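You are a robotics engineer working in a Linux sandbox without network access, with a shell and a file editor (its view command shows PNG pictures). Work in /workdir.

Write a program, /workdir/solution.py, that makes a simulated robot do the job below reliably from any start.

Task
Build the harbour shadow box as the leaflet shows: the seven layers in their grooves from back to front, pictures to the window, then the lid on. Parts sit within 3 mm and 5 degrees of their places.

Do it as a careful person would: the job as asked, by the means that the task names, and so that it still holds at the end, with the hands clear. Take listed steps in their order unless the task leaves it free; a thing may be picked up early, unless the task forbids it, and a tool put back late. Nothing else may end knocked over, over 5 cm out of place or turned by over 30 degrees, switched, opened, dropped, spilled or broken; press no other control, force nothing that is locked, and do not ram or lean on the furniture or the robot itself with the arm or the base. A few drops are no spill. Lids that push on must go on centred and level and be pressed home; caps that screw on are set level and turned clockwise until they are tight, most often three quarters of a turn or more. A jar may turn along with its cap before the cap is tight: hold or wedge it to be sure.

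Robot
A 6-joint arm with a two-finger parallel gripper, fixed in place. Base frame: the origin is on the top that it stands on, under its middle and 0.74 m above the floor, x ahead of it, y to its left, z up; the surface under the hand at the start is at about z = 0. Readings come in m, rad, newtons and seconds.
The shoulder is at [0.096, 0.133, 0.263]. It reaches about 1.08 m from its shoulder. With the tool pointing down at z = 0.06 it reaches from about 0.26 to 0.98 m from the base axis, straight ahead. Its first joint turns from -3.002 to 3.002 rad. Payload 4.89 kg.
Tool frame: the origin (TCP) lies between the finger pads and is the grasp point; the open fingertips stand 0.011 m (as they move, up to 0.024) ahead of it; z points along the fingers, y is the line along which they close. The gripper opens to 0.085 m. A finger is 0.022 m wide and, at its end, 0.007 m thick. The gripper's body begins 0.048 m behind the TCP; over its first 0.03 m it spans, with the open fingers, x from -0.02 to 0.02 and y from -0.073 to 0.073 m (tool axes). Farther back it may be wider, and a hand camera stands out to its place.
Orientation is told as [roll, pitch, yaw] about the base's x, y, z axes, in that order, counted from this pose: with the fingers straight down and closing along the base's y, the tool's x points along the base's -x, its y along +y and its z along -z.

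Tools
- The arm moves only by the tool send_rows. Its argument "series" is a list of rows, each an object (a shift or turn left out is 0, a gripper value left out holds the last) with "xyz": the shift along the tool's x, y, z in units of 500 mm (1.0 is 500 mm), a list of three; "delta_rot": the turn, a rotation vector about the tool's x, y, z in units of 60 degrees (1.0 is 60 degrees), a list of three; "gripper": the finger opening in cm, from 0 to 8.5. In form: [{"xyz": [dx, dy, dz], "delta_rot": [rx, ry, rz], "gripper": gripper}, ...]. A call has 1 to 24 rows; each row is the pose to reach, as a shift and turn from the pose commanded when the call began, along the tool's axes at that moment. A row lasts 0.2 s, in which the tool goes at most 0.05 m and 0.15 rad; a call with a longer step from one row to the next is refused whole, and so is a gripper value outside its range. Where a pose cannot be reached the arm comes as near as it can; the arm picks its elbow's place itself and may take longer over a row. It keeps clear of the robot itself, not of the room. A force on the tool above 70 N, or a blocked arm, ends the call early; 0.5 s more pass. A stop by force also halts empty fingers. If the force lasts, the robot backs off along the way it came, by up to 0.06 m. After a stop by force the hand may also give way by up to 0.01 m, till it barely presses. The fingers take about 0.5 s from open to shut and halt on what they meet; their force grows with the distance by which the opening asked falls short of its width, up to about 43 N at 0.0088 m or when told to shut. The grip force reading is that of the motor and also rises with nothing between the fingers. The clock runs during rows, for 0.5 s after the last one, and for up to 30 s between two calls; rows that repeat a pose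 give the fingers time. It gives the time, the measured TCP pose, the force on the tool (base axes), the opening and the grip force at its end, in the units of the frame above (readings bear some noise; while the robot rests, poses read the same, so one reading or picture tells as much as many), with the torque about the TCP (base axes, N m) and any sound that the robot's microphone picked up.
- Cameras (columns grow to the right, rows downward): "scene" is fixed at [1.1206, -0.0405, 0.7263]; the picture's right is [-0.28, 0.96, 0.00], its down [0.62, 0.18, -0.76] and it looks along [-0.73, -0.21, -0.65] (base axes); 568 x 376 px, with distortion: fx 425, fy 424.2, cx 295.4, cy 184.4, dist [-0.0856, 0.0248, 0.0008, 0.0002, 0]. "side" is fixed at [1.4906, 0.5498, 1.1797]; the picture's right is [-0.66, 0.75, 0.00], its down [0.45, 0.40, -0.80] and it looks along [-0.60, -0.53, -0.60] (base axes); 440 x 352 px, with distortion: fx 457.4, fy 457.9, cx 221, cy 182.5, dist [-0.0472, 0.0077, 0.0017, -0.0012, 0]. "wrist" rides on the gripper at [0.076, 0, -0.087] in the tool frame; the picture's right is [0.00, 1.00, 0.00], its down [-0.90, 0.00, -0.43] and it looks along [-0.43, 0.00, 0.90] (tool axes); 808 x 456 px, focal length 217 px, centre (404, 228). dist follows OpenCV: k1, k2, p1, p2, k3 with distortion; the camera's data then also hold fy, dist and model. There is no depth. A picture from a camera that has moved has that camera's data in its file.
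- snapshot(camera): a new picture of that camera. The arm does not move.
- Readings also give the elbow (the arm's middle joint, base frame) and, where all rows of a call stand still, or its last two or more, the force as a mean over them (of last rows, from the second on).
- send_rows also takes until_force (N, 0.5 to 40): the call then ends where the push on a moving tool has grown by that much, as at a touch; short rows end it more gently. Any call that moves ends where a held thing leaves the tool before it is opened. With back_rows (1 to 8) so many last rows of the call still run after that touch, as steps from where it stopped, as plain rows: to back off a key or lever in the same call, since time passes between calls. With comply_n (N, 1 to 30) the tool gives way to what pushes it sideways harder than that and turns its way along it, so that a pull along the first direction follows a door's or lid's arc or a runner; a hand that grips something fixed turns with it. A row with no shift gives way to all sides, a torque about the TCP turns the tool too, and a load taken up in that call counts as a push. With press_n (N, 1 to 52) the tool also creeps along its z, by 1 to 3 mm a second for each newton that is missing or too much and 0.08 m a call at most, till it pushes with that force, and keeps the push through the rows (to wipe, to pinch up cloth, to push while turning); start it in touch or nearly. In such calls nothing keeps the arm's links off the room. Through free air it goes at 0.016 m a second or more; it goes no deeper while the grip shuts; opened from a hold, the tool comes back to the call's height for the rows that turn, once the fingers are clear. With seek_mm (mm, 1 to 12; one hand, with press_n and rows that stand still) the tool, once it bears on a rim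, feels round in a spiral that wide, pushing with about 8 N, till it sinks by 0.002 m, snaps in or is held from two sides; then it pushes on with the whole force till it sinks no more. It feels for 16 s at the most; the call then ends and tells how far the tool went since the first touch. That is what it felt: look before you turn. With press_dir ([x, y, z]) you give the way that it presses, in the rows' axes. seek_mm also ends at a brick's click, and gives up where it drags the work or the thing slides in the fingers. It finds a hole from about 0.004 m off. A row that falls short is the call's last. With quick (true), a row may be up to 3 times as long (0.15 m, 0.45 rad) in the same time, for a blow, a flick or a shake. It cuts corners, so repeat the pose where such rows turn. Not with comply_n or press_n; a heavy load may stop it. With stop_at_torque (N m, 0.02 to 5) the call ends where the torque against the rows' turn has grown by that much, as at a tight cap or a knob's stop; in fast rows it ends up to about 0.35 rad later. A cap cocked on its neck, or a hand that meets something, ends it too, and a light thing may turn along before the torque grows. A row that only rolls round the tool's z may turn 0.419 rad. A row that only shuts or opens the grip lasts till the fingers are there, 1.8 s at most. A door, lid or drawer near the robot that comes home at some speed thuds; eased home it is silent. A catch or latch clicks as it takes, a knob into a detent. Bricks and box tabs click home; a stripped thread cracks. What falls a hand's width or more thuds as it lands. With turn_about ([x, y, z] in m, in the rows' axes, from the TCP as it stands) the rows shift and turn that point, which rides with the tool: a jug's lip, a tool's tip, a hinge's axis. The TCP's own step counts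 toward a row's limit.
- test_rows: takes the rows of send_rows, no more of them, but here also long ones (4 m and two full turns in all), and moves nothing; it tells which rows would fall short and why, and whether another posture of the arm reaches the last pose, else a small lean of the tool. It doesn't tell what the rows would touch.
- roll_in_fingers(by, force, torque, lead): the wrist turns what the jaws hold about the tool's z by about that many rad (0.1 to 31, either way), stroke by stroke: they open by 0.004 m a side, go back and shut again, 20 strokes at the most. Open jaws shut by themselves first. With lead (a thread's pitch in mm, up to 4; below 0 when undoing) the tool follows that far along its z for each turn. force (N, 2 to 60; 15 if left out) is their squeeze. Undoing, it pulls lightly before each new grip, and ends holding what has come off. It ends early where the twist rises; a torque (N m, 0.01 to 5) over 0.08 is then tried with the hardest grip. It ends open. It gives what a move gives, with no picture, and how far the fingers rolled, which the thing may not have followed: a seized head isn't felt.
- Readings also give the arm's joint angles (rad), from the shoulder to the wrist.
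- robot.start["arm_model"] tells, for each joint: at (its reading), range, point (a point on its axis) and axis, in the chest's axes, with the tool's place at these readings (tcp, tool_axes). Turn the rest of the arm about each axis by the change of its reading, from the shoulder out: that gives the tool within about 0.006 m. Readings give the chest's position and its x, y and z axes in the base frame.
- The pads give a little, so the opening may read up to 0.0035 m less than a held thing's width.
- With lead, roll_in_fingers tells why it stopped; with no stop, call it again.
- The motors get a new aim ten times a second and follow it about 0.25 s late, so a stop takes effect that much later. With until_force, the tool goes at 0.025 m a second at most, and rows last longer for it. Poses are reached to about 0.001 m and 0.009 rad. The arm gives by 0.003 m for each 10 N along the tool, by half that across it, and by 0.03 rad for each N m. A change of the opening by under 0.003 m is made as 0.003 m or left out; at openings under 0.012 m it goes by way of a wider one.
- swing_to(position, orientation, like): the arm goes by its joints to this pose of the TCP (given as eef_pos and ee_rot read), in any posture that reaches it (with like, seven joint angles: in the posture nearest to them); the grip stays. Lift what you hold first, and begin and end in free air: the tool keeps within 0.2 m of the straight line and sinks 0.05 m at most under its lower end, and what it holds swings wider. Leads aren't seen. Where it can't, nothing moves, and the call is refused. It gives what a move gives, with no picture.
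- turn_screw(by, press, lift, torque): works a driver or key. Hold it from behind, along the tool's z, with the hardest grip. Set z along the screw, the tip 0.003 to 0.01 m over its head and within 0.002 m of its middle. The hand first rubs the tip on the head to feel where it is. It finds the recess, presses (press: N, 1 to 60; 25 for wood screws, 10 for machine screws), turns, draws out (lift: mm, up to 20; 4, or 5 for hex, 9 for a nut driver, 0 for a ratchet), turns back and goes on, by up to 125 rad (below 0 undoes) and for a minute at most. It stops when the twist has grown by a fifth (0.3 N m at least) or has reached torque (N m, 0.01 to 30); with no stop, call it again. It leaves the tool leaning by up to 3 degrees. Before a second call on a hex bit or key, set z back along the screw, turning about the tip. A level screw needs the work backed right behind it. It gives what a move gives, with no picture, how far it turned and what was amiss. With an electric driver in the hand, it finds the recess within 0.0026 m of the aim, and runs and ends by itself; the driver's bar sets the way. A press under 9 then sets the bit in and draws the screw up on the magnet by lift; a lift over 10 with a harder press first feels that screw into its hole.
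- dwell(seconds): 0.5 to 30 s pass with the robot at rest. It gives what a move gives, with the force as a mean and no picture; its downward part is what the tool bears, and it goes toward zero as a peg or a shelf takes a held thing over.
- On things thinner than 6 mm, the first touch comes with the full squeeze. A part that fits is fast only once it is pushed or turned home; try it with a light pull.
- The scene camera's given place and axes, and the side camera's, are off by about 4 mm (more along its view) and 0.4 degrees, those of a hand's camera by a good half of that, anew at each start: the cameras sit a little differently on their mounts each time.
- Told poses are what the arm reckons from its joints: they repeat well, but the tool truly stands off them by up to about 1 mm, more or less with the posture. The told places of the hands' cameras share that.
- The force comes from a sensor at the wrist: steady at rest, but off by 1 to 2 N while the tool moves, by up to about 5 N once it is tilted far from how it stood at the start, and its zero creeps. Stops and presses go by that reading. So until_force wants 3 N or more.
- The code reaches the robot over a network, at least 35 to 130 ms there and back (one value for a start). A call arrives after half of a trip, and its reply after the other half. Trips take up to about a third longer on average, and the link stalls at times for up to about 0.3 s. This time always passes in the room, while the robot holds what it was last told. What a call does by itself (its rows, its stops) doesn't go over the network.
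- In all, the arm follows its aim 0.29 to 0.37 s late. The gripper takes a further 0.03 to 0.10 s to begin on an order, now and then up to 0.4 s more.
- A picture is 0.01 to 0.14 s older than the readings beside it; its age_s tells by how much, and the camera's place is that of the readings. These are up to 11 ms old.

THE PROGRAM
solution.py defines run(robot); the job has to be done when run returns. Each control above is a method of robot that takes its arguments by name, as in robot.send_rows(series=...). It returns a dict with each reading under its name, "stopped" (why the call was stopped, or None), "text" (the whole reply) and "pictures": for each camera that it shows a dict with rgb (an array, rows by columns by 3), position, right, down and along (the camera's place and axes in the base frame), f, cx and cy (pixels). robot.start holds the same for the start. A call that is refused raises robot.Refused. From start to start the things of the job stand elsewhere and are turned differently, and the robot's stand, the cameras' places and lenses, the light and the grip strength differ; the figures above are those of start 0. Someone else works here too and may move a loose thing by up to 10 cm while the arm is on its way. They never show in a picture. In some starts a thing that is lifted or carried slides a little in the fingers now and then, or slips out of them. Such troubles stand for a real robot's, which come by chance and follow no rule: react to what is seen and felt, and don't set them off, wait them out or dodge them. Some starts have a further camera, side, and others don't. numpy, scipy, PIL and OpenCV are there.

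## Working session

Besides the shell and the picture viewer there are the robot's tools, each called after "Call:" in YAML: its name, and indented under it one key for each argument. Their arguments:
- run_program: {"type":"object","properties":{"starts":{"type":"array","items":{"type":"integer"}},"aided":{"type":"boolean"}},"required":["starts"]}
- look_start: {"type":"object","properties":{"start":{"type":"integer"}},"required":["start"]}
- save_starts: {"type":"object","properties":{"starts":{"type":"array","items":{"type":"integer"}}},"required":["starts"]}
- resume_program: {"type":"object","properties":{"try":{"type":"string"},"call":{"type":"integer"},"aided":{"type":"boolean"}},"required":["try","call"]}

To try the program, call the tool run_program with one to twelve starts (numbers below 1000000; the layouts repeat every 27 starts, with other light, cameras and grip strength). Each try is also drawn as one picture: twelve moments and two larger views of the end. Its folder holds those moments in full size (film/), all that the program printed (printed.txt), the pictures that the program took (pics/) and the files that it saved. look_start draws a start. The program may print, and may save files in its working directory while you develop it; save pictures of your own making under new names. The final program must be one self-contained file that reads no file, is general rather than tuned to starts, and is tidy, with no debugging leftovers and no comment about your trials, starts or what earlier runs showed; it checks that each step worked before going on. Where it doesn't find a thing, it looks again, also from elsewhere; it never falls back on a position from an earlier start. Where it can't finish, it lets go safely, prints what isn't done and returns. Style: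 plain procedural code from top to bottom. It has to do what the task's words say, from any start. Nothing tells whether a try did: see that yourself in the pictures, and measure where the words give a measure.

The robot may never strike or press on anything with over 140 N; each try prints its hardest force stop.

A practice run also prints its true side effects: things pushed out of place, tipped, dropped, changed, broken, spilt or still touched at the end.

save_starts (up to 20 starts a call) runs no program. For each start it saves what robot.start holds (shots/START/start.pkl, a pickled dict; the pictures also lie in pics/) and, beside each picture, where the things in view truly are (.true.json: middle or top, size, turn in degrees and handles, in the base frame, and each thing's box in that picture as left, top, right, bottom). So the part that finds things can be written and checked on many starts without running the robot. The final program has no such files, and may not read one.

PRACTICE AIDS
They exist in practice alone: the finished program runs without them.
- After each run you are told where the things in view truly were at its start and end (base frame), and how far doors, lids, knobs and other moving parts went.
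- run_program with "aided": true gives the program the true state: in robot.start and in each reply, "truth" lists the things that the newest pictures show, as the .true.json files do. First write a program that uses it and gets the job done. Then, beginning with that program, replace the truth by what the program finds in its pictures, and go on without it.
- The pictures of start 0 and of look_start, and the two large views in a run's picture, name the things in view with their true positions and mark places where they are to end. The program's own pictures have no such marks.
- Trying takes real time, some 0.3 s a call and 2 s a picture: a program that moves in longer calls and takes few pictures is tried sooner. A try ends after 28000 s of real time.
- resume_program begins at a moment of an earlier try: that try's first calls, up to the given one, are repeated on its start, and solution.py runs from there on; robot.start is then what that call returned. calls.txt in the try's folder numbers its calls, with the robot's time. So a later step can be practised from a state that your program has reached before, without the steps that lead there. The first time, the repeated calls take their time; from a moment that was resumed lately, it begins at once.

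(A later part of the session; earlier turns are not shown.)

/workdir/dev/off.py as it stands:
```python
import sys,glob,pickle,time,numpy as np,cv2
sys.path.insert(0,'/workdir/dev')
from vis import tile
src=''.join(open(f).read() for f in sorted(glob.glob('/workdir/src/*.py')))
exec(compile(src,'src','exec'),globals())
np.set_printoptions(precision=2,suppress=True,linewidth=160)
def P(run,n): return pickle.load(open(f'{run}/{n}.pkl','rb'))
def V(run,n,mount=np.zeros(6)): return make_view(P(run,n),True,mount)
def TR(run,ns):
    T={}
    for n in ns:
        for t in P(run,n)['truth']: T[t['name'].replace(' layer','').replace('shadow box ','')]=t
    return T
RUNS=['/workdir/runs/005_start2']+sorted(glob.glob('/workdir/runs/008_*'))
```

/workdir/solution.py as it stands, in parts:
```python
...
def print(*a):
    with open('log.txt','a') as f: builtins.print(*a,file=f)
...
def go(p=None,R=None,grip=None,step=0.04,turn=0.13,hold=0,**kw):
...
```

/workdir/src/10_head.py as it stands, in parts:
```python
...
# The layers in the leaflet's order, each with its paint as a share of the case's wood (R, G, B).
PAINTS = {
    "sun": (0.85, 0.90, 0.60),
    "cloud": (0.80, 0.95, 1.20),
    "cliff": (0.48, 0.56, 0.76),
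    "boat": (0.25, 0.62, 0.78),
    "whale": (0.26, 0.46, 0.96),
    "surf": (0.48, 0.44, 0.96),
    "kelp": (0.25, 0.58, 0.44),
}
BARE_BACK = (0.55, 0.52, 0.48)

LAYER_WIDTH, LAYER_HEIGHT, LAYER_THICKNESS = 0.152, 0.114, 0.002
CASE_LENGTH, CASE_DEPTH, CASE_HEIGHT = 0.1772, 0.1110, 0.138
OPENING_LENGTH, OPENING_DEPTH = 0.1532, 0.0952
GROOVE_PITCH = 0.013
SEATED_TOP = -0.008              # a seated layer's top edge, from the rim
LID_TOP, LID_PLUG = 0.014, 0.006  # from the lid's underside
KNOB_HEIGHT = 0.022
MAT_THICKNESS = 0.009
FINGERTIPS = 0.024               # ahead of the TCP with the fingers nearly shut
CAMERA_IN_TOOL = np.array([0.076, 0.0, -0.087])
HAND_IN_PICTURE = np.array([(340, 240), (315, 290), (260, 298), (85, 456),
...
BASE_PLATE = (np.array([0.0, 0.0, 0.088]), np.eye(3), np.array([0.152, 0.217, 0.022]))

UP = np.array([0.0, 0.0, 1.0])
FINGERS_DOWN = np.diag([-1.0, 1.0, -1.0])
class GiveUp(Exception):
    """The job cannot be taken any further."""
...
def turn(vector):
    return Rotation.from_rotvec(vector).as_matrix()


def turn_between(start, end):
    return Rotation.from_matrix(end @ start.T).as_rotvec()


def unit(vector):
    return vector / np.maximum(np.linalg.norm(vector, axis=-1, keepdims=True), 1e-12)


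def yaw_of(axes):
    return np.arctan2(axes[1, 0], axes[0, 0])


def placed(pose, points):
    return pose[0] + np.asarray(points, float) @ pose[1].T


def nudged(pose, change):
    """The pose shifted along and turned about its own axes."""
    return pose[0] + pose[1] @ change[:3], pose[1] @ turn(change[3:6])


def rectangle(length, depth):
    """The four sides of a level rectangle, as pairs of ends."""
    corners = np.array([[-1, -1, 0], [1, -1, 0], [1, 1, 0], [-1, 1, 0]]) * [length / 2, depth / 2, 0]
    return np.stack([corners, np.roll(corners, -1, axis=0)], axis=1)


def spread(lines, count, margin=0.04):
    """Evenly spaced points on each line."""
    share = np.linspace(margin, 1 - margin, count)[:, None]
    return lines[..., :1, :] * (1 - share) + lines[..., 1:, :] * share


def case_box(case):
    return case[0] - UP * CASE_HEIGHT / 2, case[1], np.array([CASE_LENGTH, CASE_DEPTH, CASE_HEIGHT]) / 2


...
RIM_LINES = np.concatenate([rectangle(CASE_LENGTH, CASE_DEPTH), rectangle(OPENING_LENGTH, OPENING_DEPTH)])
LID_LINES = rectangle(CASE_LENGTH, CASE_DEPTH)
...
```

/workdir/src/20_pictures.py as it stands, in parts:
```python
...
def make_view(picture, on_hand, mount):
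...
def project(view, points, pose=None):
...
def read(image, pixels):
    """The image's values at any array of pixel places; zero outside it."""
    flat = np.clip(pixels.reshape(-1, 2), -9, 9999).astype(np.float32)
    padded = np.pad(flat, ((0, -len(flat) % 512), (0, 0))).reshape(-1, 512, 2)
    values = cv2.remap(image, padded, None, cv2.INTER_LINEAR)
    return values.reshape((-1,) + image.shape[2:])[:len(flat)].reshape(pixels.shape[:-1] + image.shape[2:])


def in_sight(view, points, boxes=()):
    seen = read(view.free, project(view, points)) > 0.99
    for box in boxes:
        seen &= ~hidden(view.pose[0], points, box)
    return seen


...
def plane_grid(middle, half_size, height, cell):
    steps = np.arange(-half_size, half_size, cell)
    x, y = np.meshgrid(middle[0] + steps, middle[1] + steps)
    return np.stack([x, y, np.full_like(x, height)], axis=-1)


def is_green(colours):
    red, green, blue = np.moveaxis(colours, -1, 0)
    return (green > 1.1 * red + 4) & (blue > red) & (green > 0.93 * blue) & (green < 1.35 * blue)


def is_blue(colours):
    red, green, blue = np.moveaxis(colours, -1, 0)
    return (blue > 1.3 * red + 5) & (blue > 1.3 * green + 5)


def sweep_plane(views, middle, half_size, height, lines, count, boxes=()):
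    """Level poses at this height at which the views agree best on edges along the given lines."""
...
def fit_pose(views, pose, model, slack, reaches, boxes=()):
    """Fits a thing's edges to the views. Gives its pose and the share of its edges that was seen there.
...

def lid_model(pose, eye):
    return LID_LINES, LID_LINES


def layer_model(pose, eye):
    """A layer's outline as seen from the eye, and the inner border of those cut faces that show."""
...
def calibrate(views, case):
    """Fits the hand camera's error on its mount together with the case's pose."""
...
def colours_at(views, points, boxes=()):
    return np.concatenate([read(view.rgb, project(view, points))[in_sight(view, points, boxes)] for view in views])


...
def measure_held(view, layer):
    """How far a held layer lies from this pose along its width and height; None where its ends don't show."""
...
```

View /workdir/v/a.png

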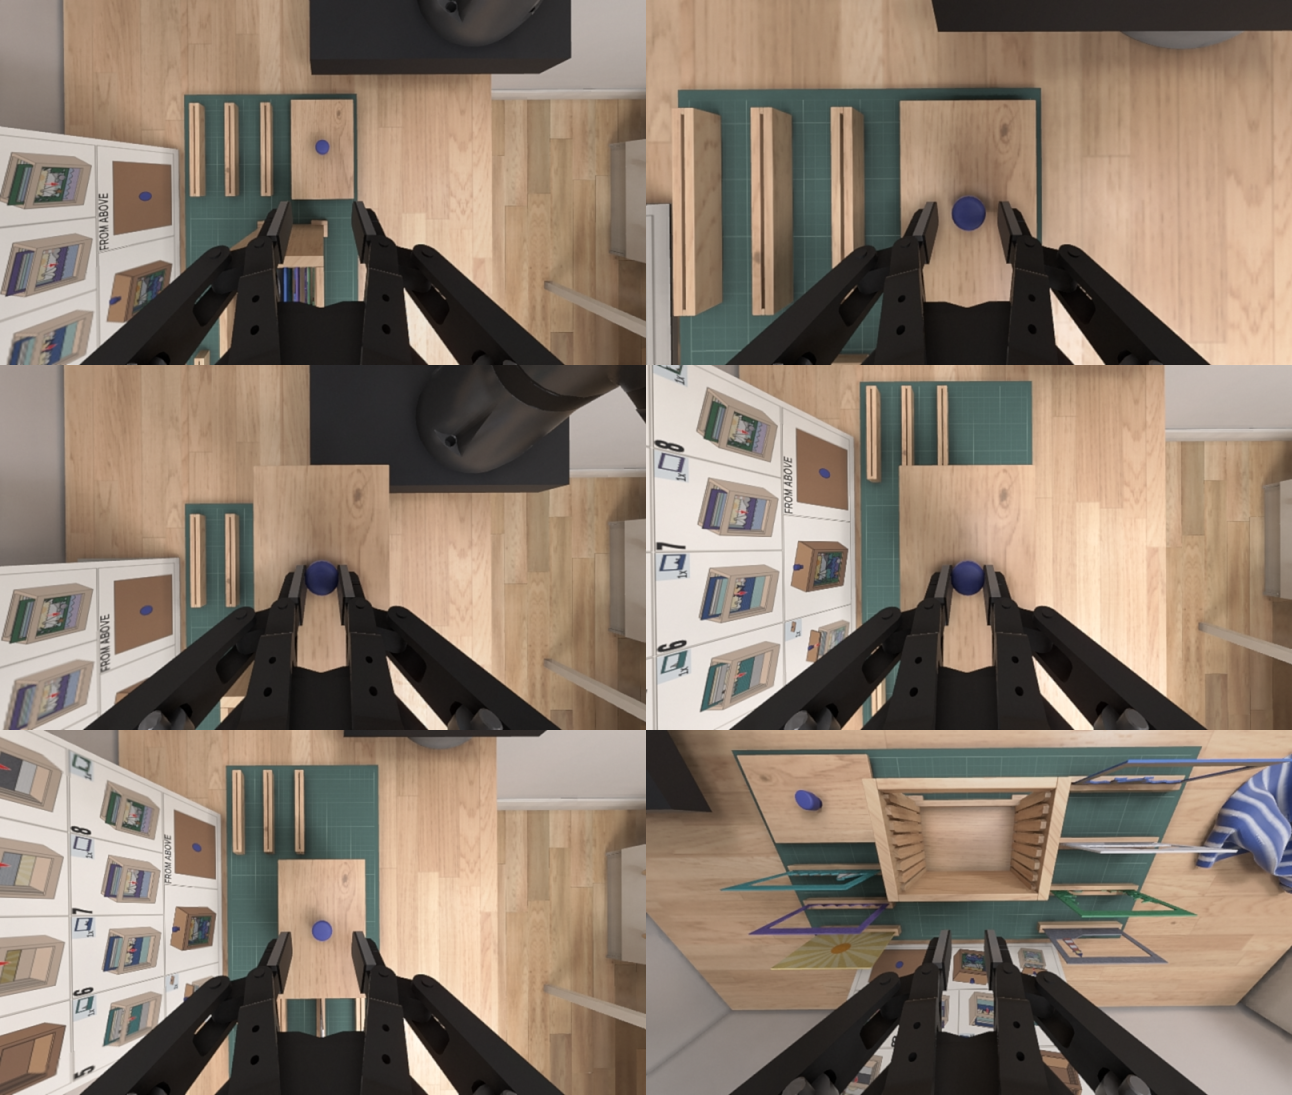

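```bash
cd /workdir && ls runs/008_start1/pics | wc -l; ls runs/008_start1/pics | sed -n 7,12p
python3 - <<'E'
s=open('src/10_head.py').read()
i=s.index('PAINTS = {'); j=s.index('LAYER_WIDTH,')
s=s[:i]+'''PAINTS = {
    "sun": (0.74, 0.73, 0.57),
    "cloud": (0.90, 0.99, 1.18),
    "cliff": (0.51, 0.55, 0.70),
    "boat": (0.28, 0.61, 0.74),
    "whale": (0.28, 0.45, 0.88),
    "surf": (0.41, 0.38, 0.76),
    "kelp": (0.33, 0.63, 0.54),
}
BARE_BACK = (0.51, 0.50, 0.50)

'''+s[j:]
s=s.replace('''CAMERA_IN_TOOL =''','''GRIP_DEPTH = 0.019               # of the fingertips below a layer's top edge
CAMERA_IN_TOOL =''')
s=s.replace('''def nudged(''','''def chained(first, second):
    """A pose that is given in the axes of the first, in the axes that the first is given in."""
    return placed(first, second[0]), first[1] @ second[1]


def inverse(pose):
    return -pose[0] @ pose[1], pose[1].T


def raised(pose, height):
    return pose[0] + UP * height, pose[1]


def at_height(pose, height):
    return raised(pose, height - pose[0][2])


def tool_axes(yaw, lean=0.0):
    return turn(UP * yaw) @ turn([0, lean, 0]) @ FINGERS_DOWN


def nudged(''')
open('src/10_head.py','w').write(s)
E
cat > src/30_arm.py <<'E'


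# ---------------------------------------------------------------- the arm

def tool_pose(job):
    return (np.array(job.reply["eef_pos"], float),
            Rotation.from_euler("xyz", job.reply["ee_rot"]).as_matrix() @ FINGERS_DOWN)


def rows_for(job, poses, grip=None):
    position, axes = job.aim
    rows = [{"xyz": list((place - position) @ axes / 0.5),
             "delta_rot": list(turn_between(axes, turned) @ axes / (np.pi / 3))} for place, turned in poses]
    return rows if grip is None else [dict(row, gripper=100 * grip) for row in rows]


def move(job, *path, grip=None, step=0.04, turn_step=0.13, rests=0, **options):
    """Takes the tool through the poses. Gives None, or what ended it early: "touch", "slip" or "reach"."""
    poses, last = [], job.aim
    for pose in path:
        shift, rotation = pose[0] - last[0], turn_between(last[1], pose[1])
        count = int(max(np.linalg.norm(shift) / step, np.linalg.norm(rotation) / turn_step)) + 1
        poses += [(last[0] + shift * k / count, turn(rotation * k / count) @ last[1]) for k in range(1, count + 1)]
        last = pose
    poses += [last] * rests
    for first in range(0, len(poses), 24):
        part = poses[first:first + 24]
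        job.reply = job.robot.send_rows(series=rows_for(job, part, grip), **options)
        position, axes = tool_pose(job)
        if job.reply["stopped"] or "out of reach" in job.reply["text"]:
            job.aim = position, axes
            return "reach" if not job.reply["stopped"] else "slip" if "left the tool" in job.reply["stopped"] else "touch"
        job.aim = part[-1]
    if path and not options:
        job.aim = (last[0] + 0.3 * (position - last[0]), turn(0.2 * turn_between(last[1], axes)) @ last[1])
    return None


def set_grip(job, opening):
    move(job, grip=opening, rests=3)
    return job.reply["gripper_width"]


def in_reach(job, *poses):
    return "fall short" not in job.robot.test_rows(series=rows_for(job, poses))["text"]


def wrist_yaw(axes):
    """The tool's yaw, counted within the range that the wrist can turn through."""
    return (yaw_of(axes[:, [1, 0, 2]]) - np.pi / 2 + 4.0) % (2 * np.pi) - 4.0


def way_to(job, pose, height):
    """Up to the height, across, and down to the pose."""
    start, end = (at_height(p, max(p[0][2], height)) for p in (job.aim, pose))
    path = [start, end, pose]
    swing = wrist_yaw(end[1]) - wrist_yaw(start[1])
    if abs(swing) > 2.5:
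        path.insert(1, ((start[0] + end[0]) / 2, turn(UP * swing / 2) @ start[1]))
    return [p for p, before in zip(path, [job.aim] + path)
            if np.linalg.norm(p[0] - before[0]) > 1e-4 or np.linalg.norm(turn_between(before[1], p[1])) > 1e-3]


def snapshot(job, camera="wrist"):
    return make_view(job.robot.snapshot(camera=camera)["pictures"][camera], camera == "wrist", job.mount)


def look_from(job, position, axes, grip=0.025):
    move(job, *way_to(job, (position, axes), CLEAR_HEIGHT), grip=grip, rests=1)
    return snapshot(job)
E
cat > src/40_finding.py <<'E'


# ---------------------------------------------------------------- finding the things

def find_mat(views):
    """The green mat as a pose and its half sizes, or None."""
    grid = plane_grid((0.3, 0), 0.9, MAT_THICKNESS, 0.005)
    seen = [in_sight(view, grid) & (unit(view.pose[0] - grid)[..., 2] > 0.35) for view in views]
    green = sum(is_green(read(view.soft, project(view, grid))) & there for view, there in zip(views, seen))
    mask = cv2.morphologyEx((green > 0.4 * sum(seen)).astype(np.uint8), cv2.MORPH_OPEN, np.ones((3, 3)))
    count, labels, sizes, _ = cv2.connectedComponentsWithStats(cv2.morphologyEx(mask, cv2.MORPH_CLOSE, np.ones((21, 21))))
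    if count < 2 or sizes[1:, cv2.CC_STAT_AREA].max() < 600:
        return None
    spots = grid[(labels == 1 + sizes[1:, cv2.CC_STAT_AREA].argmax()) & (mask > 0)]
    middle, size, angle = cv2.minAreaRect(spots[:, :2].astype(np.float32))
    yaw = (np.radians(angle + 90 * (size[1] > size[0])) + np.pi / 2) % np.pi - np.pi / 2
    return (np.array([*middle, MAT_THICKNESS]), turn(UP * yaw)), np.array([max(size), min(size)]) / 2


def look_over(job, pose, along, across, height):
    """Views from a grid of places over the pose, row by row."""
    spots = [(x, y, 0) for k, x in enumerate(along) for y in across[::(-1) ** k]]
    return [look_from(job, *at_height((spot, pose[1] @ FINGERS_DOWN), height)) for spot in placed(pose, spots)]


def window_side(views, case):
    """Positive where the mat shows through the case's front wall, negative where through its back wall."""
    shares = []
    for side in (1, -1):
        wall = np.array([[x, side * OPENING_DEPTH / 2, -z] for x in np.linspace(-0.05, 0.05, 11)
                         for z in np.linspace(0.035, 0.095, 11)])
        green = []
        for view in views:
            eye = placed(inverse(case), view.pose[0])
            at_rim = wall + (eye - wall) * wall[:, 2:] / (wall[:, 2:] - eye[2])
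            inside = (np.abs(at_rim[:, :2]) < [OPENING_LENGTH / 2 - 0.008, OPENING_DEPTH / 2 - 0.006]).all(axis=1)
            if inside.any():
                green += list(is_green(colours_at([view], placed(case, wall[inside]))))
        shares.append(np.mean(green) if green else 0.0)
    return shares[0] - shares[1]


def find_case(job):
    """Finds the mat and the case on it, and uses the case's rim to calibrate the hand camera."""
    fixed = [camera for camera in ("scene", "side") if camera in job.robot.start["pictures"]]
    views = []
    for attempt in range(3):
        mat = find_mat([snapshot(job, camera) for camera in fixed[attempt:attempt + 1]] or views or [snapshot(job)])
        if mat is None:
            views += look_over(job, (np.zeros(3), np.eye(3)), (0.45, 0.7), (-0.35, 0, 0.35), 0.42)
            mat = find_mat(views)
        if mat is None:
            continue
        fresh = look_over(job, mat[0], (-0.08, 0.14 + 0.05 * attempt), (-0.08, 0.1), LOOK_HEIGHT + 0.02 * attempt)
        views += fresh
        guesses = sweep_plane(fresh, mat[0][0], 0.36, MAT_THICKNESS + CASE_HEIGHT, RIM_LINES, 3, [BASE_PLATE])
        case, share = max((fit_pose(fresh, guess, rim_model, [0.01, 0.01, 0.01, 1e-5, 1e-5, 0.05], (4, 2.5, 1.5))
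                           for guess in guesses), key=lambda fit: fit[1])
        note("case first", case[0], yaw_of(case[1]), share)
        if share < 0.6:
            continue
        yaw = (yaw_of(case[1]) + np.pi / 2) % np.pi - np.pi / 2
        for swing, lean, back, height in ((-np.pi / 2, 0, 0.06, 0.24), (0, 0, 0.04, 0.26),
                                          (np.pi / 2, 0, 0.06, 0.24), (0, 0.45, 0.06, 0.23)):
            spot = case[0] + turn(UP * (yaw + swing)) @ [back, 0, 0]
            fresh.append(look_from(job, *at_height((spot, tool_axes(yaw + swing, lean)), height)))
        mount, case, share = calibrate(fresh, case)
        note("calibrated", mount * 1000, case[0], yaw_of(case[1]), share)
        if share < 0.8:
            continue
        job.mount, job.mat = mount, find_mat(fresh) or mat
        views = survey(job)
        side = window_side(fresh + views, case)
        note("window", side, "mat", job.mat[0][0], job.mat[1])
        if abs(side) > 0.15:
            job.case = case if side > 0 else (case[0], case[1] @ turn(UP * np.pi))
            job.wood = np.median(colours_at(fresh, placed(case, spread(RIM_LINES[:4] + RIM_LINES[4:], 20) / 2)), axis=0)
            return views
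    raise GiveUp("the case was not found")


def survey(job, shift=0.0):
    """Views of the whole mat from above."""
    pose, half = job.mat
    along = np.array([0.18 - half[0], 0.05, half[0] - 0.07]) + shift
    return look_over(job, pose, along, np.array([-half[1] - 0.02, 0, half[1] + 0.03]) + shift, LOOK_HEIGHT)


def obstacles(job):
    return [BASE_PLATE, case_box(job.case)]


def colour_gap(colour, paint):
    """How unlike two colours are, going mostly by their hue."""
    ratio = np.log(np.maximum(colour, 0.02) / paint)
    return np.hypot(np.linalg.norm(ratio - ratio.mean()), 0.45 * ratio.mean())


def face_colours(job, views, layer):
    """The colours of the top bar's front and back, as a share of the case's wood; None for an unseen side."""
    colours = []
    for side in (1, -1):
        points = placed(layer, [[x, side * LAYER_THICKNESS / 2, LAYER_HEIGHT / 2 - z]
                                for x in np.linspace(-0.06, 0.06, 25) for z in (0.005, 0.007)])
        facing = [view for view in views if side * unit(view.pose[0] - points[25]) @ layer[1][:, 1] > 0.22]
        samples = colours_at(facing, points, obstacles(job)) if facing else []
        colours.append(np.median(samples, axis=0) / job.wood if len(samples) > 15 else None)
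    return colours


def paint_gap(front, back, name):
    return (0.5 if front is None else colour_gap(front, PAINTS[name])) + \
           (0.15 if back is None else 0.5 * colour_gap(back, BARE_BACK))


def find_standing_layers(job, views, names):
    """Poses of those of the named layers that the views show upright on the mat."""
    mat, half = job.mat
    top = job.case[0][2] - CASE_HEIGHT + LAYER_HEIGHT
    fits = []
    for guess in sweep_plane(views, mat[0], half[0] + 0.08, top, rectangle(LAYER_WIDTH, 0)[:1], 28, obstacles(job)):
        if (np.abs(placed(inverse(mat), guess[0])[:2]) < half).all():
            fits.append(fit_pose(views, raised(guess, -LAYER_HEIGHT / 2), standing_model,
                                 [0.01, 0.004, 0.0005, 0.03, 0.002, 0.03], (6, 3, 1.5), obstacles(job)))
    layers, costs = [], []
    for pose, share in sorted(fits, key=lambda fit: -fit[1]):
        if share > 0.55 and all(np.linalg.norm(pose[0] - other[0][0]) > 0.025 for other in layers):
            front, back = face_colours(job, views, pose)
            note("standing", pose[0], yaw_of(pose[1]), share, front, back)
            layers.append((pose, (pose[0], pose[1] @ turn(UP * np.pi))))
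            costs.append([[paint_gap(*sides, name) + 0.5 * (1 - share) for sides in ((front, back), (back, front))]
                          for name in names])
    if not layers:
        return {}
    costs = np.array(costs)
    pairs = zip(*linear_sum_assignment(np.minimum(costs.min(axis=2), 0.6)))
    note(np.round(costs.min(axis=2), 2))
    return {names[n]: layers[k][costs[k, n].argmin()] for k, n in pairs if costs[k, n].min() < 0.6}


def knob_shows(views, lid, boxes):
    points = placed(lid, [[x, y, KNOB_HEIGHT] for x in (-0.006, 0, 0.006) for y in (-0.006, 0, 0.006)])
    colours = colours_at(views, points, boxes)
    return len(colours) > 0 and is_blue(colours).mean() > 0.7


def find_lid(job, views):
    """The lid's pose where the views show it level on the mat or the table, or None."""
    fits = []
    for height in (MAT_THICKNESS + LID_TOP, LID_TOP):
        for guess in sweep_plane(views, job.mat[0][0], job.mat[1][0] + 0.12, height, LID_LINES, 6, obstacles(job)):
            lid, share = fit_pose(views, guess, lid_model, [0.01, 0.01, 0.004, 0.005, 0.005, 0.05], (4, 2.5, 1.5), obstacles(job))
            if knob_shows(views, lid, obstacles(job)):
                fits.append((lid, share))
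                note("lid", lid[0], yaw_of(lid[1]), share)
    return max(fits, key=lambda fit: fit[1])[0] if fits else None
E
cat > src/50_layers.py <<'E'


# ---------------------------------------------------------------- the layers

def grip_on_layer(job):
    """The tool's pose in the axes of a layer that it holds, with the camera on the robot's side of the case."""
    axes = FINGERS_DOWN if job.case[1][0, 0] > 0 else turn(UP * np.pi) @ FINGERS_DOWN
    return UP * (LAYER_HEIGHT / 2 + FINGERTIPS - GRIP_DEPTH), axes


def holds_layer(job):
    return 0.001 < job.reply["gripper_width"] < 0.0031


def look_at_layer(job, name, layer):
    """The layer's pose from two close views; None where it isn't there."""
    top = placed(layer, UP * LAYER_HEIGHT / 2)
    axes = tool_axes(wrist_yaw(layer[1] @ grip_on_layer(job)[1]))
    views = [look_from(job, top + axes @ [-0.055, side, -0.107], axes)
             for side in sorted((-0.05, 0.05), key=lambda side: side * (top - job.aim[0]) @ axes[:, 1])]
    layer, share = fit_pose(views, layer, standing_model, [0.004, 0.004, 0.001, 0.03, 0.003, 0.02], (7, 3, 1.5), obstacles(job))
    front, back = face_colours(job, views, layer)
    note("close", name, layer[0], turn_between(np.eye(3), layer[1]), share, front, back, paint_gap(front, back, name))
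    return layer if share > 0.55 and paint_gap(front, back, name) < 0.55 else None


def locate_layer(job, name):
    """Looks where the layer was last seen, then all over the mat."""
    for attempt in range(3):
        layer = look_at_layer(job, name, job.layers[name]) if name in job.layers else None
        if layer is not None:
            job.layers[name] = layer
            return layer
        job.layers = find_standing_layers(job, survey(job, 0.025 * attempt), job.todo[:-1])
    raise GiveUp(f"the {name} layer was not found")


def take_layer(job, layer):
    """Grips the layer by its top bar and lifts it over the height of the case's rim."""
    grasp = chained(layer, grip_on_layer(job))
    grasp = grasp[0], tool_axes(wrist_yaw(grasp[1]))
    if move(job, *way_to(job, raised(grasp, GRIP_DEPTH + 0.012), CLEAR_HEIGHT), grip=0.025):
        return False
    if move(job, grasp, until_force=5):
        return False
    set_grip(job, 0)
    if not holds_layer(job):
        set_grip(job, 0.025)
        return False
    job.taken_from = grasp
    return not move(job, raised(grasp, 0.02), step=0.01) and holds_layer(job)


def over_case(job, held, y, bottom, swing=0.0):
    """The tool's pose that has a held layer at this place in the case, its bottom edge this far above the rim."""
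    return chained(chained(job.case, (np.array([0, y, bottom + LAYER_HEIGHT / 2]), turn(UP * swing))), held)


def slide_in_fingers(job, held):
    """How far the layer lies from where the hand is thought to hold it; zero where that can't be seen."""
    slide = measure_held(snapshot(job), chained(tool_pose(job), inverse(held)))
    note("slide", slide)
    return np.zeros(3) if slide is None else slide


def grip_anew(job, held):
    """Stands the layer across the case's rim, which levels it, and grips it at the right height again."""
    held = held[0] * [1, 0, 0] + grip_on_layer(job)[0], held[1]
    standing = over_case(job, held, 0, 0, -1.0)
    if move(job, *way_to(job, raised(standing, 0.022), standing[0][2] + 0.022)):
        return held
    if move(job, raised(standing, -0.002), until_force=3) == "slip":
        return held
    set_grip(job, 0.006)
    move(job, standing, step=0.01)
    set_grip(job, 0)
    move(job, raised(standing, 0.022), step=0.015)
    return held


def lower_into_groove(job, held, groove, aside):
    """Dips the layer into the opening askew, where it has room, squares it up and lowers it into its groove."""
    y = (groove - 3) * GROOVE_PITCH + aside
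    entry = np.clip(y, -0.022, 0.022)
    depth = SEATED_TOP - LAYER_HEIGHT + (0.010 if groove in (0, 6) else 0.003)
    trouble = (move(job, over_case(job, held, entry, -0.004, ENTRY_SWING), until_force=3)
               or move(job, over_case(job, held, y, -0.004), step=0.003, turn_step=0.05)
               or move(job, over_case(job, held, y, -0.02), until_force=3))
    note("entered", trouble, job.reply["ft_force"], job.reply["torque"])
    if trouble:
        return False
    trouble = move(job, over_case(job, held, y - aside, depth), until_force=6)
    note("lowered", trouble, job.reply["eef_pos"], job.reply["ft_force"], job.reply["torque"])
    return job.aim[0][2] < over_case(job, held, y, depth + 0.025)[0][2]


def insert_layer(job, groove):
    """Carries the held layer to its groove and lets it go there, unless it slips from the fingers before."""
    held = grip_on_layer(job)
    entry = np.clip((groove - 3) * GROOVE_PITCH, -0.022, 0.022)
    for attempt, aside in enumerate((0, 0, 0.0015, -0.0015, 0)):
        if attempt and holds_layer(job):
            held = grip_anew(job, held)
        hover = over_case(job, held, entry, 0.018, ENTRY_SWING)
        if not holds_layer(job) or move(job, *way_to(job, hover, hover[0][2]), step=0.035, rests=1) == "slip":
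            return
        slide = slide_in_fingers(job, held)
        if abs(slide[2]) > 0.0035 and not attempt:
            continue
        if 0.002 < abs(slide[0]) < 0.03 and abs(slide[2]) < 0.0035:
            held = held[0] - slide * [1, 0, 0], held[1]
        if lower_into_groove(job, held, groove, aside):
            set_grip(job, 0.012)
            return
    raise GiveUp("a layer would not go into its groove")


def is_seated(job, name, groove):
    """Whether the layer's painted top edge shows at the height of a seated one all along its groove."""
    y = (groove - 3) * GROOVE_PITCH
    axes = job.case[1] @ grip_on_layer(job)[1]
    view = look_from(job, placed(job.case, [0, y - 0.04, 0.075]) - 0.05 * axes[:, 0], axes)
    shares = []
    for aside in np.arange(-0.0015, 0.0016, 0.0005):
        points = placed(job.case, [[x, y + aside, SEATED_TOP] for x in np.linspace(-0.066, 0.066, 30)])
        colours = colours_at([view], points) / job.wood
        shares.append(np.mean([colour_gap(colour, PAINTS[name]) < min(0.4, colour_gap(colour, BARE_BACK))
                               for colour in colours] or [0]))
        note("  edge", aside, np.median(colours, axis=0), shares[-1])
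    return True


def install_layer(job, name, groove):
    for _ in range(5):
        if take_layer(job, locate_layer(job, name)):
            insert_layer(job, groove)
        if job.reply["gripper_width"] < 0.005:
            set_grip(job, 0.012)
        near_case = np.linalg.norm((job.aim[0] - job.case[0])[:2]) < 0.08
        if near_case and is_seated(job, name, groove):
            return
    raise GiveUp(f"the {name} layer could not be put in")
E
cat > src/60_lid.py <<'E'


# ---------------------------------------------------------------- the lid

def holds_lid(job):
    return 0.015 < job.reply["gripper_width"] < 0.03


def look_at_lid(job, lid):
    """The lid's pose from two close views; None where it isn't there."""
    outward = np.arctan2(lid[0][1], lid[0][0])
    yaw = (yaw_of(lid[1]) - outward + np.pi / 2) % np.pi - np.pi / 2 + outward
    axes = tool_axes(yaw, LID_LEANS[0])
    spots = [lid[0] + turn(UP * yaw) @ [0.07, side, 0] for side in (-0.03, 0.03)]
    views = [look_from(job, *at_height((spot, axes), max(CLEAR_HEIGHT, lid[0][2] + 0.08)), grip=0.045) for spot in spots]
    boxes = obstacles(job) if lid[0][2] < job.case[0][2] - 0.02 else []
    lid, share = fit_pose(views, lid, lid_model, [0.004, 0.004, 0.003, 0.02, 0.02, 0.03], (6, 3, 1.5), boxes)
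    note("lid close", lid[0], turn_between(np.eye(3), lid[1]), share)
    return lid if share > 0.45 and knob_shows(views, lid, boxes) else None


def locate_lid(job):
    for attempt in range(3):
        lid = job.lid and look_at_lid(job, job.lid)
        if lid is not None:
            return lid
        job.lid = find_lid(job, survey(job, 0.025 * attempt))
    raise GiveUp("the lid was not found")


def take_lid(job, lid):
    """Grips the lid by its knob and lifts it. Gives the tool's pose in the lid's axes, or None."""
    yaw = (yaw_of(lid[1]) + np.pi / 2) % np.pi - np.pi / 2
    for lean in LID_LEANS:
        axes = tool_axes(yaw, lean)
        grasp = placed(lid, UP * (0.003 + 0.011 * np.sin(lean))) - FINGERTIPS * axes[:, 2], axes
        if in_reach(job, *(raised(grasp, height) for height in (0.15, 0.1, 0.05, 0, -0.005))):
            break
    else:
        raise GiveUp("the lid is out of reach")
    if move(job, *way_to(job, raised(grasp, 0.035), CLEAR_HEIGHT), grip=0.045, step=0.03):
        return None
    move(job, grasp, until_force=6)
    set_grip(job, 0)
    if not holds_lid(job):
        set_grip(job, 0.045)
        return None
    job.taken_from = grasp
    held = chained(inverse(lid), tool_pose(job))
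    path = [raised(grasp, 0.03)]
    corners = placed(lid, LID_LINES[:, 0])
    overlap = BASE_PLATE[2][:2] + 0.01 - np.abs(corners[:, :2]).min(axis=0)
    if (overlap > 0).all():
        path.append((path[0][0] + [overlap[0], 0, 0], axes))
        note("overlap", overlap)
    return None if move(job, *path, step=0.012) else held


def set_lid_on_case(job, held):
    """Lowers the held lid into the opening, presses it home and lets go."""
    lid = chained(job.aim, inverse(held))
    flip = turn(UP * np.pi * (lid[1][:, 0] @ job.case[1][:, 0] < 0))
    seat = chained(job.case, (UP * (LID_TOP - LID_PLUG), flip))
    hover = raised(chained(seat, held), 0.03)
    if move(job, *way_to(job, hover, hover[0][2]), step=0.03, rests=1) or not holds_lid(job):
        return
    view = snapshot(job)
    lid, share = fit_pose([view], chained(tool_pose(job), inverse(held)), lid_model,
                          [0.003, 0.001, 0.003, 0.002, 0.004, 0.02], (8, 4, 1.5))
    seen = chained(inverse(lid), tool_pose(job))
    note("lid in hand", (seen[0] - held[0]) * 1000, turn_between(held[1], seen[1]), share)
    if share > 0.4:
        held = seen
    home = chained(seat, held)
    if move(job, raised(home, 0.012), step=0.02):
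        return
    move(job, raised(home, -0.008), until_force=6)
    note("lid down", (tool_pose(job)[0] - home[0]) * 1000, job.reply["ft_force"], job.reply["torque"])
    job.lid = seat
    set_grip(job, 0.045)


def install_lid(job):
    for _ in range(5):
        held = take_lid(job, locate_lid(job))
        if held:
            set_lid_on_case(job, held)
        if job.reply["gripper_width"] < 0.04:
            set_grip(job, 0.045)
        lid = look_at_lid(job, job.lid)
        if lid is not None:
            corners = placed(inverse(job.case), placed(lid, LID_LINES[:, 0]))
            misses = np.abs(corners) - [CASE_LENGTH / 2, CASE_DEPTH / 2, LID_TOP - LID_PLUG]
            note("lid misses", misses.T * 1000)
            if np.abs(misses).max() < 0.0028:
                return
    raise GiveUp("the lid could not be put on")
E
cat > src/90_run.py <<'E'


# ---------------------------------------------------------------- the job

def let_go_safely(job):
    """Sets whatever is in the fingers down where it was taken from."""
    if job.taken_from and (holds_layer(job) or holds_lid(job)):
        move(job, *way_to(job, raised(job.taken_from, 0.03), job.taken_from[0][2] + 0.16), step=0.03)
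        move(job, job.taken_from, until_force=4)
        set_grip(job, job.reply["gripper_width"] + 0.02)


def run(robot):
    job = SimpleNamespace(robot=robot, reply=robot.start, mount=np.zeros(6), taken_from=None, todo=[*PAINTS, "lid"])
    job.aim = tool_pose(job)
    try:
        views = find_case(job)
        job.layers = find_standing_layers(job, views, list(PAINTS))
        job.lid = find_lid(job, views)
        for groove, name in enumerate(PAINTS):
            install_layer(job, name, groove)
            job.todo.remove(name)
        install_lid(job)
        print("The shadow box is built.")
    except (GiveUp, robot.Refused) as trouble:
        let_go_safely(job)
        print(f"Stopped: {trouble}. Not done: {', '.join(job.todo)}.")
    move(job, at_height(job.aim, max(job.aim[0][2], LOOK_HEIGHT)))
E
python3 - <<'E'
s=open('/workdir/src/10_head.py').read()
s=s.replace('''UP = np.array([0.0, 0.0, 1.0])''','''CLEAR_HEIGHT = 0.21              # of the TCP, with empty fingers above everything on the mat
LOOK_HEIGHT = 0.33
ENTRY_SWING = 0.26               # a layer's yaw as it dips into the opening
LID_LEANS = (0.44, 0.55, 0.65)   # of the tool, so that the wrist keeps off the robot's own base

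UP = np.array([0.0, 0.0, 1.0])''')
open('/workdir/src/10_head.py','w').write(s)
E
cat > dev/devnote.py <<'E'


def note(*items):
    with open("log.txt", "a") as f:
        print(f"[{CLOCK[0]:.0f}|{CLOCK[1]}|{CLOCK[2]}]", *[np.array2string(np.asarray(x), precision=4, suppress_small=True, max_line_width=200) if isinstance(x, (np.ndarray, list)) else round(float(x), 3) if isinstance(x, (float, np.floating)) else x for x in items], file=f)


CLOCK = [0.0, 0, 0]
_run = run


class Spy:
    def __init__(self, robot):
        self._robot = robot
        self.start = robot.start
        self.Refused = robot.Refused

    def __getattr__(self, name):
        def call(**kw):
            r = getattr(self._robot, name)(**kw)
            CLOCK[1] += 1
            if name == "snapshot":
                CLOCK[2] += 1
            CLOCK[0] = r.get("time_s", CLOCK[0])
            if name == "send_rows" and (r["stopped"] or "out of reach" in r["text"]):
                note("STOP", r["eef_pos"], r["ee_rot"], r["ft_force"], r["gripper_width"], r["grip_force"], (r["stopped"] or "reach")[:60])
            return r
        return call


def run(robot):
    import traceback
    try:
        _run(Spy(robot))
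    except Exception:
        note(traceback.format_exc())
        print("EXCEPTION")
E
cat > dev/build.sh <<'E'
#!/bin/bash
cd /workdir
cat src/*.py dev/devnote.py $1 > solution.py
python3 -m py_compile solution.py && wc -l solution.py
rm -rf __pycache__
E
chmod +x dev/build.sh; dev/build.sh
```

```text
144
003_wrist.json
003_wrist.png
006_wrist.json
006_wrist.png
008_wrist.json
008_wrist.png
931 solution.py
```

```bash
cd /workdir/dev && cat >> off.py <<'E'
QUIET=[False]
def note(*items):
    if not QUIET[0]: print('   ',*[np.round(x,3) if isinstance(x,(np.ndarray,float,np.floating)) else x for x in items])
import json
from PIL import Image
def PIC(path):
    d=json.load(open(path[:-4]+'.json')); d['rgb']=np.array(Image.open(path).convert('RGB')); return d
def PICS(run,cam='wrist'): return sorted(glob.glob(f'{run}/pics/*_{cam}.png'))[1:]
E
cat > t7.py <<'E'
from off import *
cal=pickle.load(open('/workdir/dev/cal.pkl','rb'))
QUIET[0]=True
for run in RUNS:
    m,case=cal[run]; t0=time.time()
    sv=[V(run,f'survey{k}',m) for k in range(6)]; cv=[V(run,f'cal{k}',m) for k in range(4)]; T=TR(run,[f'survey{k}' for k in range(6)])
    M=np.array(T['sun']['centre'])+[.225,.131,0]
    mat=find_mat(sv[2:3]+sv[5:]+cv)
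    if case[1][0,0]<0: case=(case[0],case[1]@turn(UP*np.pi))
    job=SimpleNamespace(mat=mat,case=case,wood=np.median(colours_at(cv,placed(case,spread(RIM_LINES[:4]+RIM_LINES[4:],20)/2)),axis=0))
    print(run[-8:],(mat[0][0]-M)[:2]*1000,mat[1],round(yaw_of(mat[0][1]),3),'win',round(window_side(sv+cv,case),2),job.wood)
    L=find_standing_layers(job,sv,list(PAINTS))
    print('   ',[(n,int(np.linalg.norm(p[0]-T[n]['centre'])*1000),int(p[1][1,1]>0)) for n,p in L.items()])
    lid=find_lid(job,sv); print('    lid',None if lid is None else (lid[0]-T['lid']['centre'])*1000,round(time.time()-t0,1))
E
python3 t7.py
```

```text
5_start2 [-46.5  -0. ] [0.37 0.15] 0.0 win 0.56 [221.28 195.07 161.25]
    [('boat', 0, 1), ('cliff', 1, 1), ('sun', 0, 1), ('cloud', 0, 1), ('surf', 7, 1), ('kelp', 0, 1)]
    lid [ 0.49  0.51 -6.69] 21.2
8_start1 [-41.5  -0. ] [0.37 0.15] 0.0 win 0.54 [208.64 177.15 148.25]
    [('boat', 1, 1), ('sun', 1, 1), ('surf', 1, 1), ('cloud', 0, 1), ('kelp', 1, 1), ('cliff', 2, 1)]
    lid [ 0.21 -0.2  -6.21] 19.9
_start13 [-56.5   0. ] [0.39 0.15] 0.0 win 0.55 [240.02 208.4  174.73]
    [('surf', 1, 1), ('boat', 0, 1), ('sun', 1, 1), ('cloud', 0, 1), ('cliff', 3, 1), ('kelp', 0, 1)]
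    lid [ 0.45 -0.   -6.22] 21.1
_start21 [-44.  -0.] [0.37 0.15] 0.0 win 0.57 [229.7  194.13 156.81]
    [('surf', 1, 1), ('cloud', 1, 1), ('boat', 1, 1), ('whale', 2, 1), ('sun', 2, 1), ('cliff', 1, 1), ('kelp', 3, 1)]
    lid [ 1.18  0.5  -5.32] 17.0
8_start3 [-47.5   1. ] [0.38 0.15] 0.0 win 0.56 [232.17 205.19 170.92]
    [('boat', 0, 1), ('cloud', 0, 1), ('sun', 0, 1), ('cliff', 1, 1), ('kelp', 0, 1), ('surf', 1, 1)]
    lid [ 0.93 -0.33 -6.26] 22.5
_start34 [-52.5   1. ] [0.38 0.15] 0.0 win 0.58 [208.92 183.76 152.19]
    [('surf', 2, 1), ('boat', 0, 1), ('cloud', 0, 1), ('cliff', 1, 1), ('kelp', 1, 1), ('sun', 1, 1)]
    lid [ 1.07 -0.16 -4.58] 22.4
_start42 [-44.   0.] [0.37 0.16] 0.0 win 0.64 [252.49 223.31 183.89]
    [('surf', 1, 1), ('boat', 1, 1), ('cloud', 2, 1), ('kelp', 1, 1), ('whale', 1, 1), ('sun', 1, 1), ('cliff', 1, 1)]
    lid [ 0.42 -0.25 -6.93] 18.3
8_start5 [-54.  -0.] [0.38 0.16] 0.0 win 0.47 [199.96 166.   132.4 ]
    [('surf', 1, 1), ('boat', 0, 1), ('whale', 1, 1), ('cloud', 0, 1), ('sun', 1, 1), ('cliff', 3, 1), ('kelp', 0, 1)]
    lid [ 0.74  0.19 -4.55] 22.7
8_start7 [-42.5   0. ] [0.37 0.16] 0.0 win 0.46 [217.48 181.42 144.05]
    [('boat', 1, 1), ('surf', 0, 1), ('cloud', 0, 1), ('cliff', 2, 1), ('sun', 1, 1), ('kelp', 1, 1)]
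    lid [ 1.17  0.02 -6.06] 17.0
```

```bash
cd /workdir && python3 - <<'E'
s=open('src/20_pictures.py').read()
s=s.replace('''def lid_model(pose, eye):
    return LID_LINES, LID_LINES
''','''def lid_model(pose, eye):
    """The lid's outline as seen from the eye, and the border of its top face."""
    shows = ((placed(inverse(pose), eye) - LID_LINES[:, 0]) * LID_LINES.mean(axis=1)).sum(-1) > 0
    return LID_LINES - shows[:, None, None] * UP * (LID_TOP - LID_PLUG), LID_LINES
''')
open('src/20_pictures.py','w').write(s)
s=open('src/40_finding.py').read()
s=s.replace("seen = [in_sight(view, grid) & (unit","seen = [in_sight(view, grid, [BASE_PLATE]) & (unit")
open('src/40_finding.py','w').write(s)
E
dev/build.sh; cd dev; sed -i 's/for run in RUNS:/for run in RUNS[:3]:/' t7.py; python3 t7.py
```

```text
933 solution.py
5_start2 [-46.5  -0. ] [0.37 0.15] 0.0 win 0.56 [221.28 195.07 161.25]
    [('boat', 0, 1), ('cliff', 1, 1), ('sun', 0, 1), ('cloud', 0, 1), ('surf', 7, 1), ('kelp', 0, 1)]
    lid [-0.08  0.86 -5.18] 21.8
8_start1 [-41.5  -0. ] [0.37 0.15] 0.0 win 0.54 [208.64 177.15 148.25]
    [('boat', 1, 1), ('sun', 1, 1), ('surf', 1, 1), ('cloud', 0, 1), ('kelp', 1, 1), ('cliff', 2, 1)]
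    lid [-0.07  0.19 -5.23] 22.0
_start13 [-31.5   0. ] [0.36 0.15] 0.0 win 0.55 [240.02 208.4  174.73]
    [('surf', 1, 1), ('boat', 0, 1), ('whale', 1, 1), ('sun', 1, 1), ('cloud', 0, 1), ('cliff', 1, 1), ('kelp', 3, 1)]
    lid [ 0.08  0.51 -5.41] 17.7
```

Call:
run_program:
  starts: [100,101,102]

```text
start 100: the program ran to its end; ended at 429 s after 262 calls; force stops 0; side effects: none; picture: runs/009_start100/film.png
truly, at the start (base frame, m): sun layer middle [0.254, -0.426, 0.066], turned -180.0 degrees; cloud layer middle [0.704, -0.261, 0.066], turned -180.0 degrees; cliff layer middle [0.704, -0.421, 0.066], turned -180.0 degrees; boat layer middle [0.254, -0.301, 0.066], turned -180.0 degrees; whale layer middle [0.704, -0.181, 0.066], turned -180.0 degrees; surf layer middle [0.254, -0.364, 0.066], turned -180.0 degrees; kelp layer middle [0.704, -0.341, 0.066], turned -180.0 degrees; shadow box lid middle [0.254, -0.2, 0.027], turned -180.0 degrees; shadow box leaflet middle [0.477, -0.57, 0.133], turned -180.0 degrees
truly, at the end (base frame, m): sun layer middle [0.526, -0.361, 0.089], turned 175.0 degrees; cloud layer middle [0.527, -0.348, 0.089], turned 175.0 degrees; cliff layer middle [0.443, -0.338, 0.015], turned 150.0 degrees; boat layer middle [0.431, -0.35, 0.018], turned 151.0 degrees; whale layer middle [0.48, -0.247, 0.065], turned 176.0 degrees; surf layer middle [0.479, -0.245, 0.065], turned 176.0 degrees; kelp layer middle [0.479, -0.242, 0.064], turned 176.0 degrees; shadow box lid middle [0.483, -0.221, 0.069], turned 175.0 degrees; shadow box case middle [0.529, -0.321, 0.087], turned 175.0 degrees; shadow box project board middle [0.479, -0.294, 0.013], turned -180.0 degrees
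Stopped: the lid was not found. Not done: lid.

start 101: the program ran to its end; ended at 598 s after 329 calls; force stops 0; side effects: none; picture: runs/009_start101/film.png
truly, at the start (base frame, m): sun layer middle [0.254, -0.426, 0.066], turned -180.0 degrees; cloud layer middle [0.704, -0.261, 0.066], turned -180.0 degrees; cliff layer middle [0.704, -0.421, 0.066], turned -180.0 degrees; boat layer middle [0.254, -0.301, 0.066], turned -180.0 degrees; whale layer middle [0.704, -0.181, 0.066], turned -180.0 degrees; surf layer middle [0.254, -0.364, 0.066], turned -180.0 degrees; kelp layer middle [0.704, -0.341, 0.066], turned -180.0 degrees; shadow box lid middle [0.254, -0.2, 0.027], turned -180.0 degrees
truly, at the end (base frame, m): sun layer middle [0.529, -0.365, 0.09], turned -179.0 degrees; cloud layer middle [0.529, -0.352, 0.09], turned -179.0 degrees; cliff layer middle [0.504, -0.137, 0.01], turned -141.0 degrees; boat layer middle [0.478, -0.191, 0.019], turned 179.0 degrees; whale layer middle [0.475, -0.255, 0.067], turned 161.0 degrees; surf layer middle [0.476, -0.253, 0.067], turned 161.0 degrees; kelp layer middle [0.477, -0.252, 0.067], turned 161.0 degrees; shadow box lid middle [0.484, -0.222, 0.07], turned 161.0 degrees; shadow box case middle [0.529, -0.326, 0.086], turned -179.0 degrees; shadow box project board middle [0.479, -0.295, 0.013], turned -180.0 degrees
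Stopped: the lid was not found. Not done: lid.

start 102: the program ran to its end; ended at 249 s after 145 calls; force stops 0; side effects: none; picture: runs/009_start102/film.png
truly, at the start (base frame, m): sun layer middle [0.255, -0.376, 0.066], turned -180.0 degrees; cloud layer middle [0.705, -0.211, 0.066], turned -180.0 degrees; cliff layer middle [0.705, -0.371, 0.066], turned -180.0 degrees; boat layer middle [0.255, -0.251, 0.066], turned -180.0 degrees; whale layer middle [0.705, -0.131, 0.066], turned 180.0 degrees; surf layer middle [0.255, -0.314, 0.066], turned -180.0 degrees; kelp layer middle [0.705, -0.291, 0.066], turned -180.0 degrees; shadow box lid middle [0.255, -0.15, 0.027], turned -180.0 degrees; shadow box case middle [0.48, -0.205, 0.078], turned -180.0 degrees; shadow box project board middle [0.48, -0.245, 0.013], turned -180.0 degrees; shadow box leaflet middle [0.487, -0.516, 0.133], turned -179.0 degrees
truly, at the end (base frame, m): sun layer middle [0.484, -0.265, 0.09], turned 180.0 degrees; cloud layer middle [0.485, -0.252, 0.09], turned 180.0 degrees; cliff layer middle [0.484, -0.239, 0.09], turned 180.0 degrees; boat layer middle [0.247, -0.284, 0.073], turned 180.0 degrees; whale layer middle [0.705, -0.131, 0.066], turned 180.0 degrees; surf layer middle [0.255, -0.316, 0.066], turned 180.0 degrees; kelp layer middle [0.705, -0.292, 0.066], turned 180.0 degrees; shadow box lid middle [0.255, -0.15, 0.027], turned 180.0 degrees; shadow box case middle [0.484, -0.226, 0.086], turned 180.0 degrees; shadow box project board middle [0.48, -0.245, 0.013], turned 180.0 degrees; shadow box leaflet middle [0.487, -0.516, 0.133], turned -179.0 degrees
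Stopped: a layer would not go into its groove. Not done: boat, whale, surf, kelp, lid.
```

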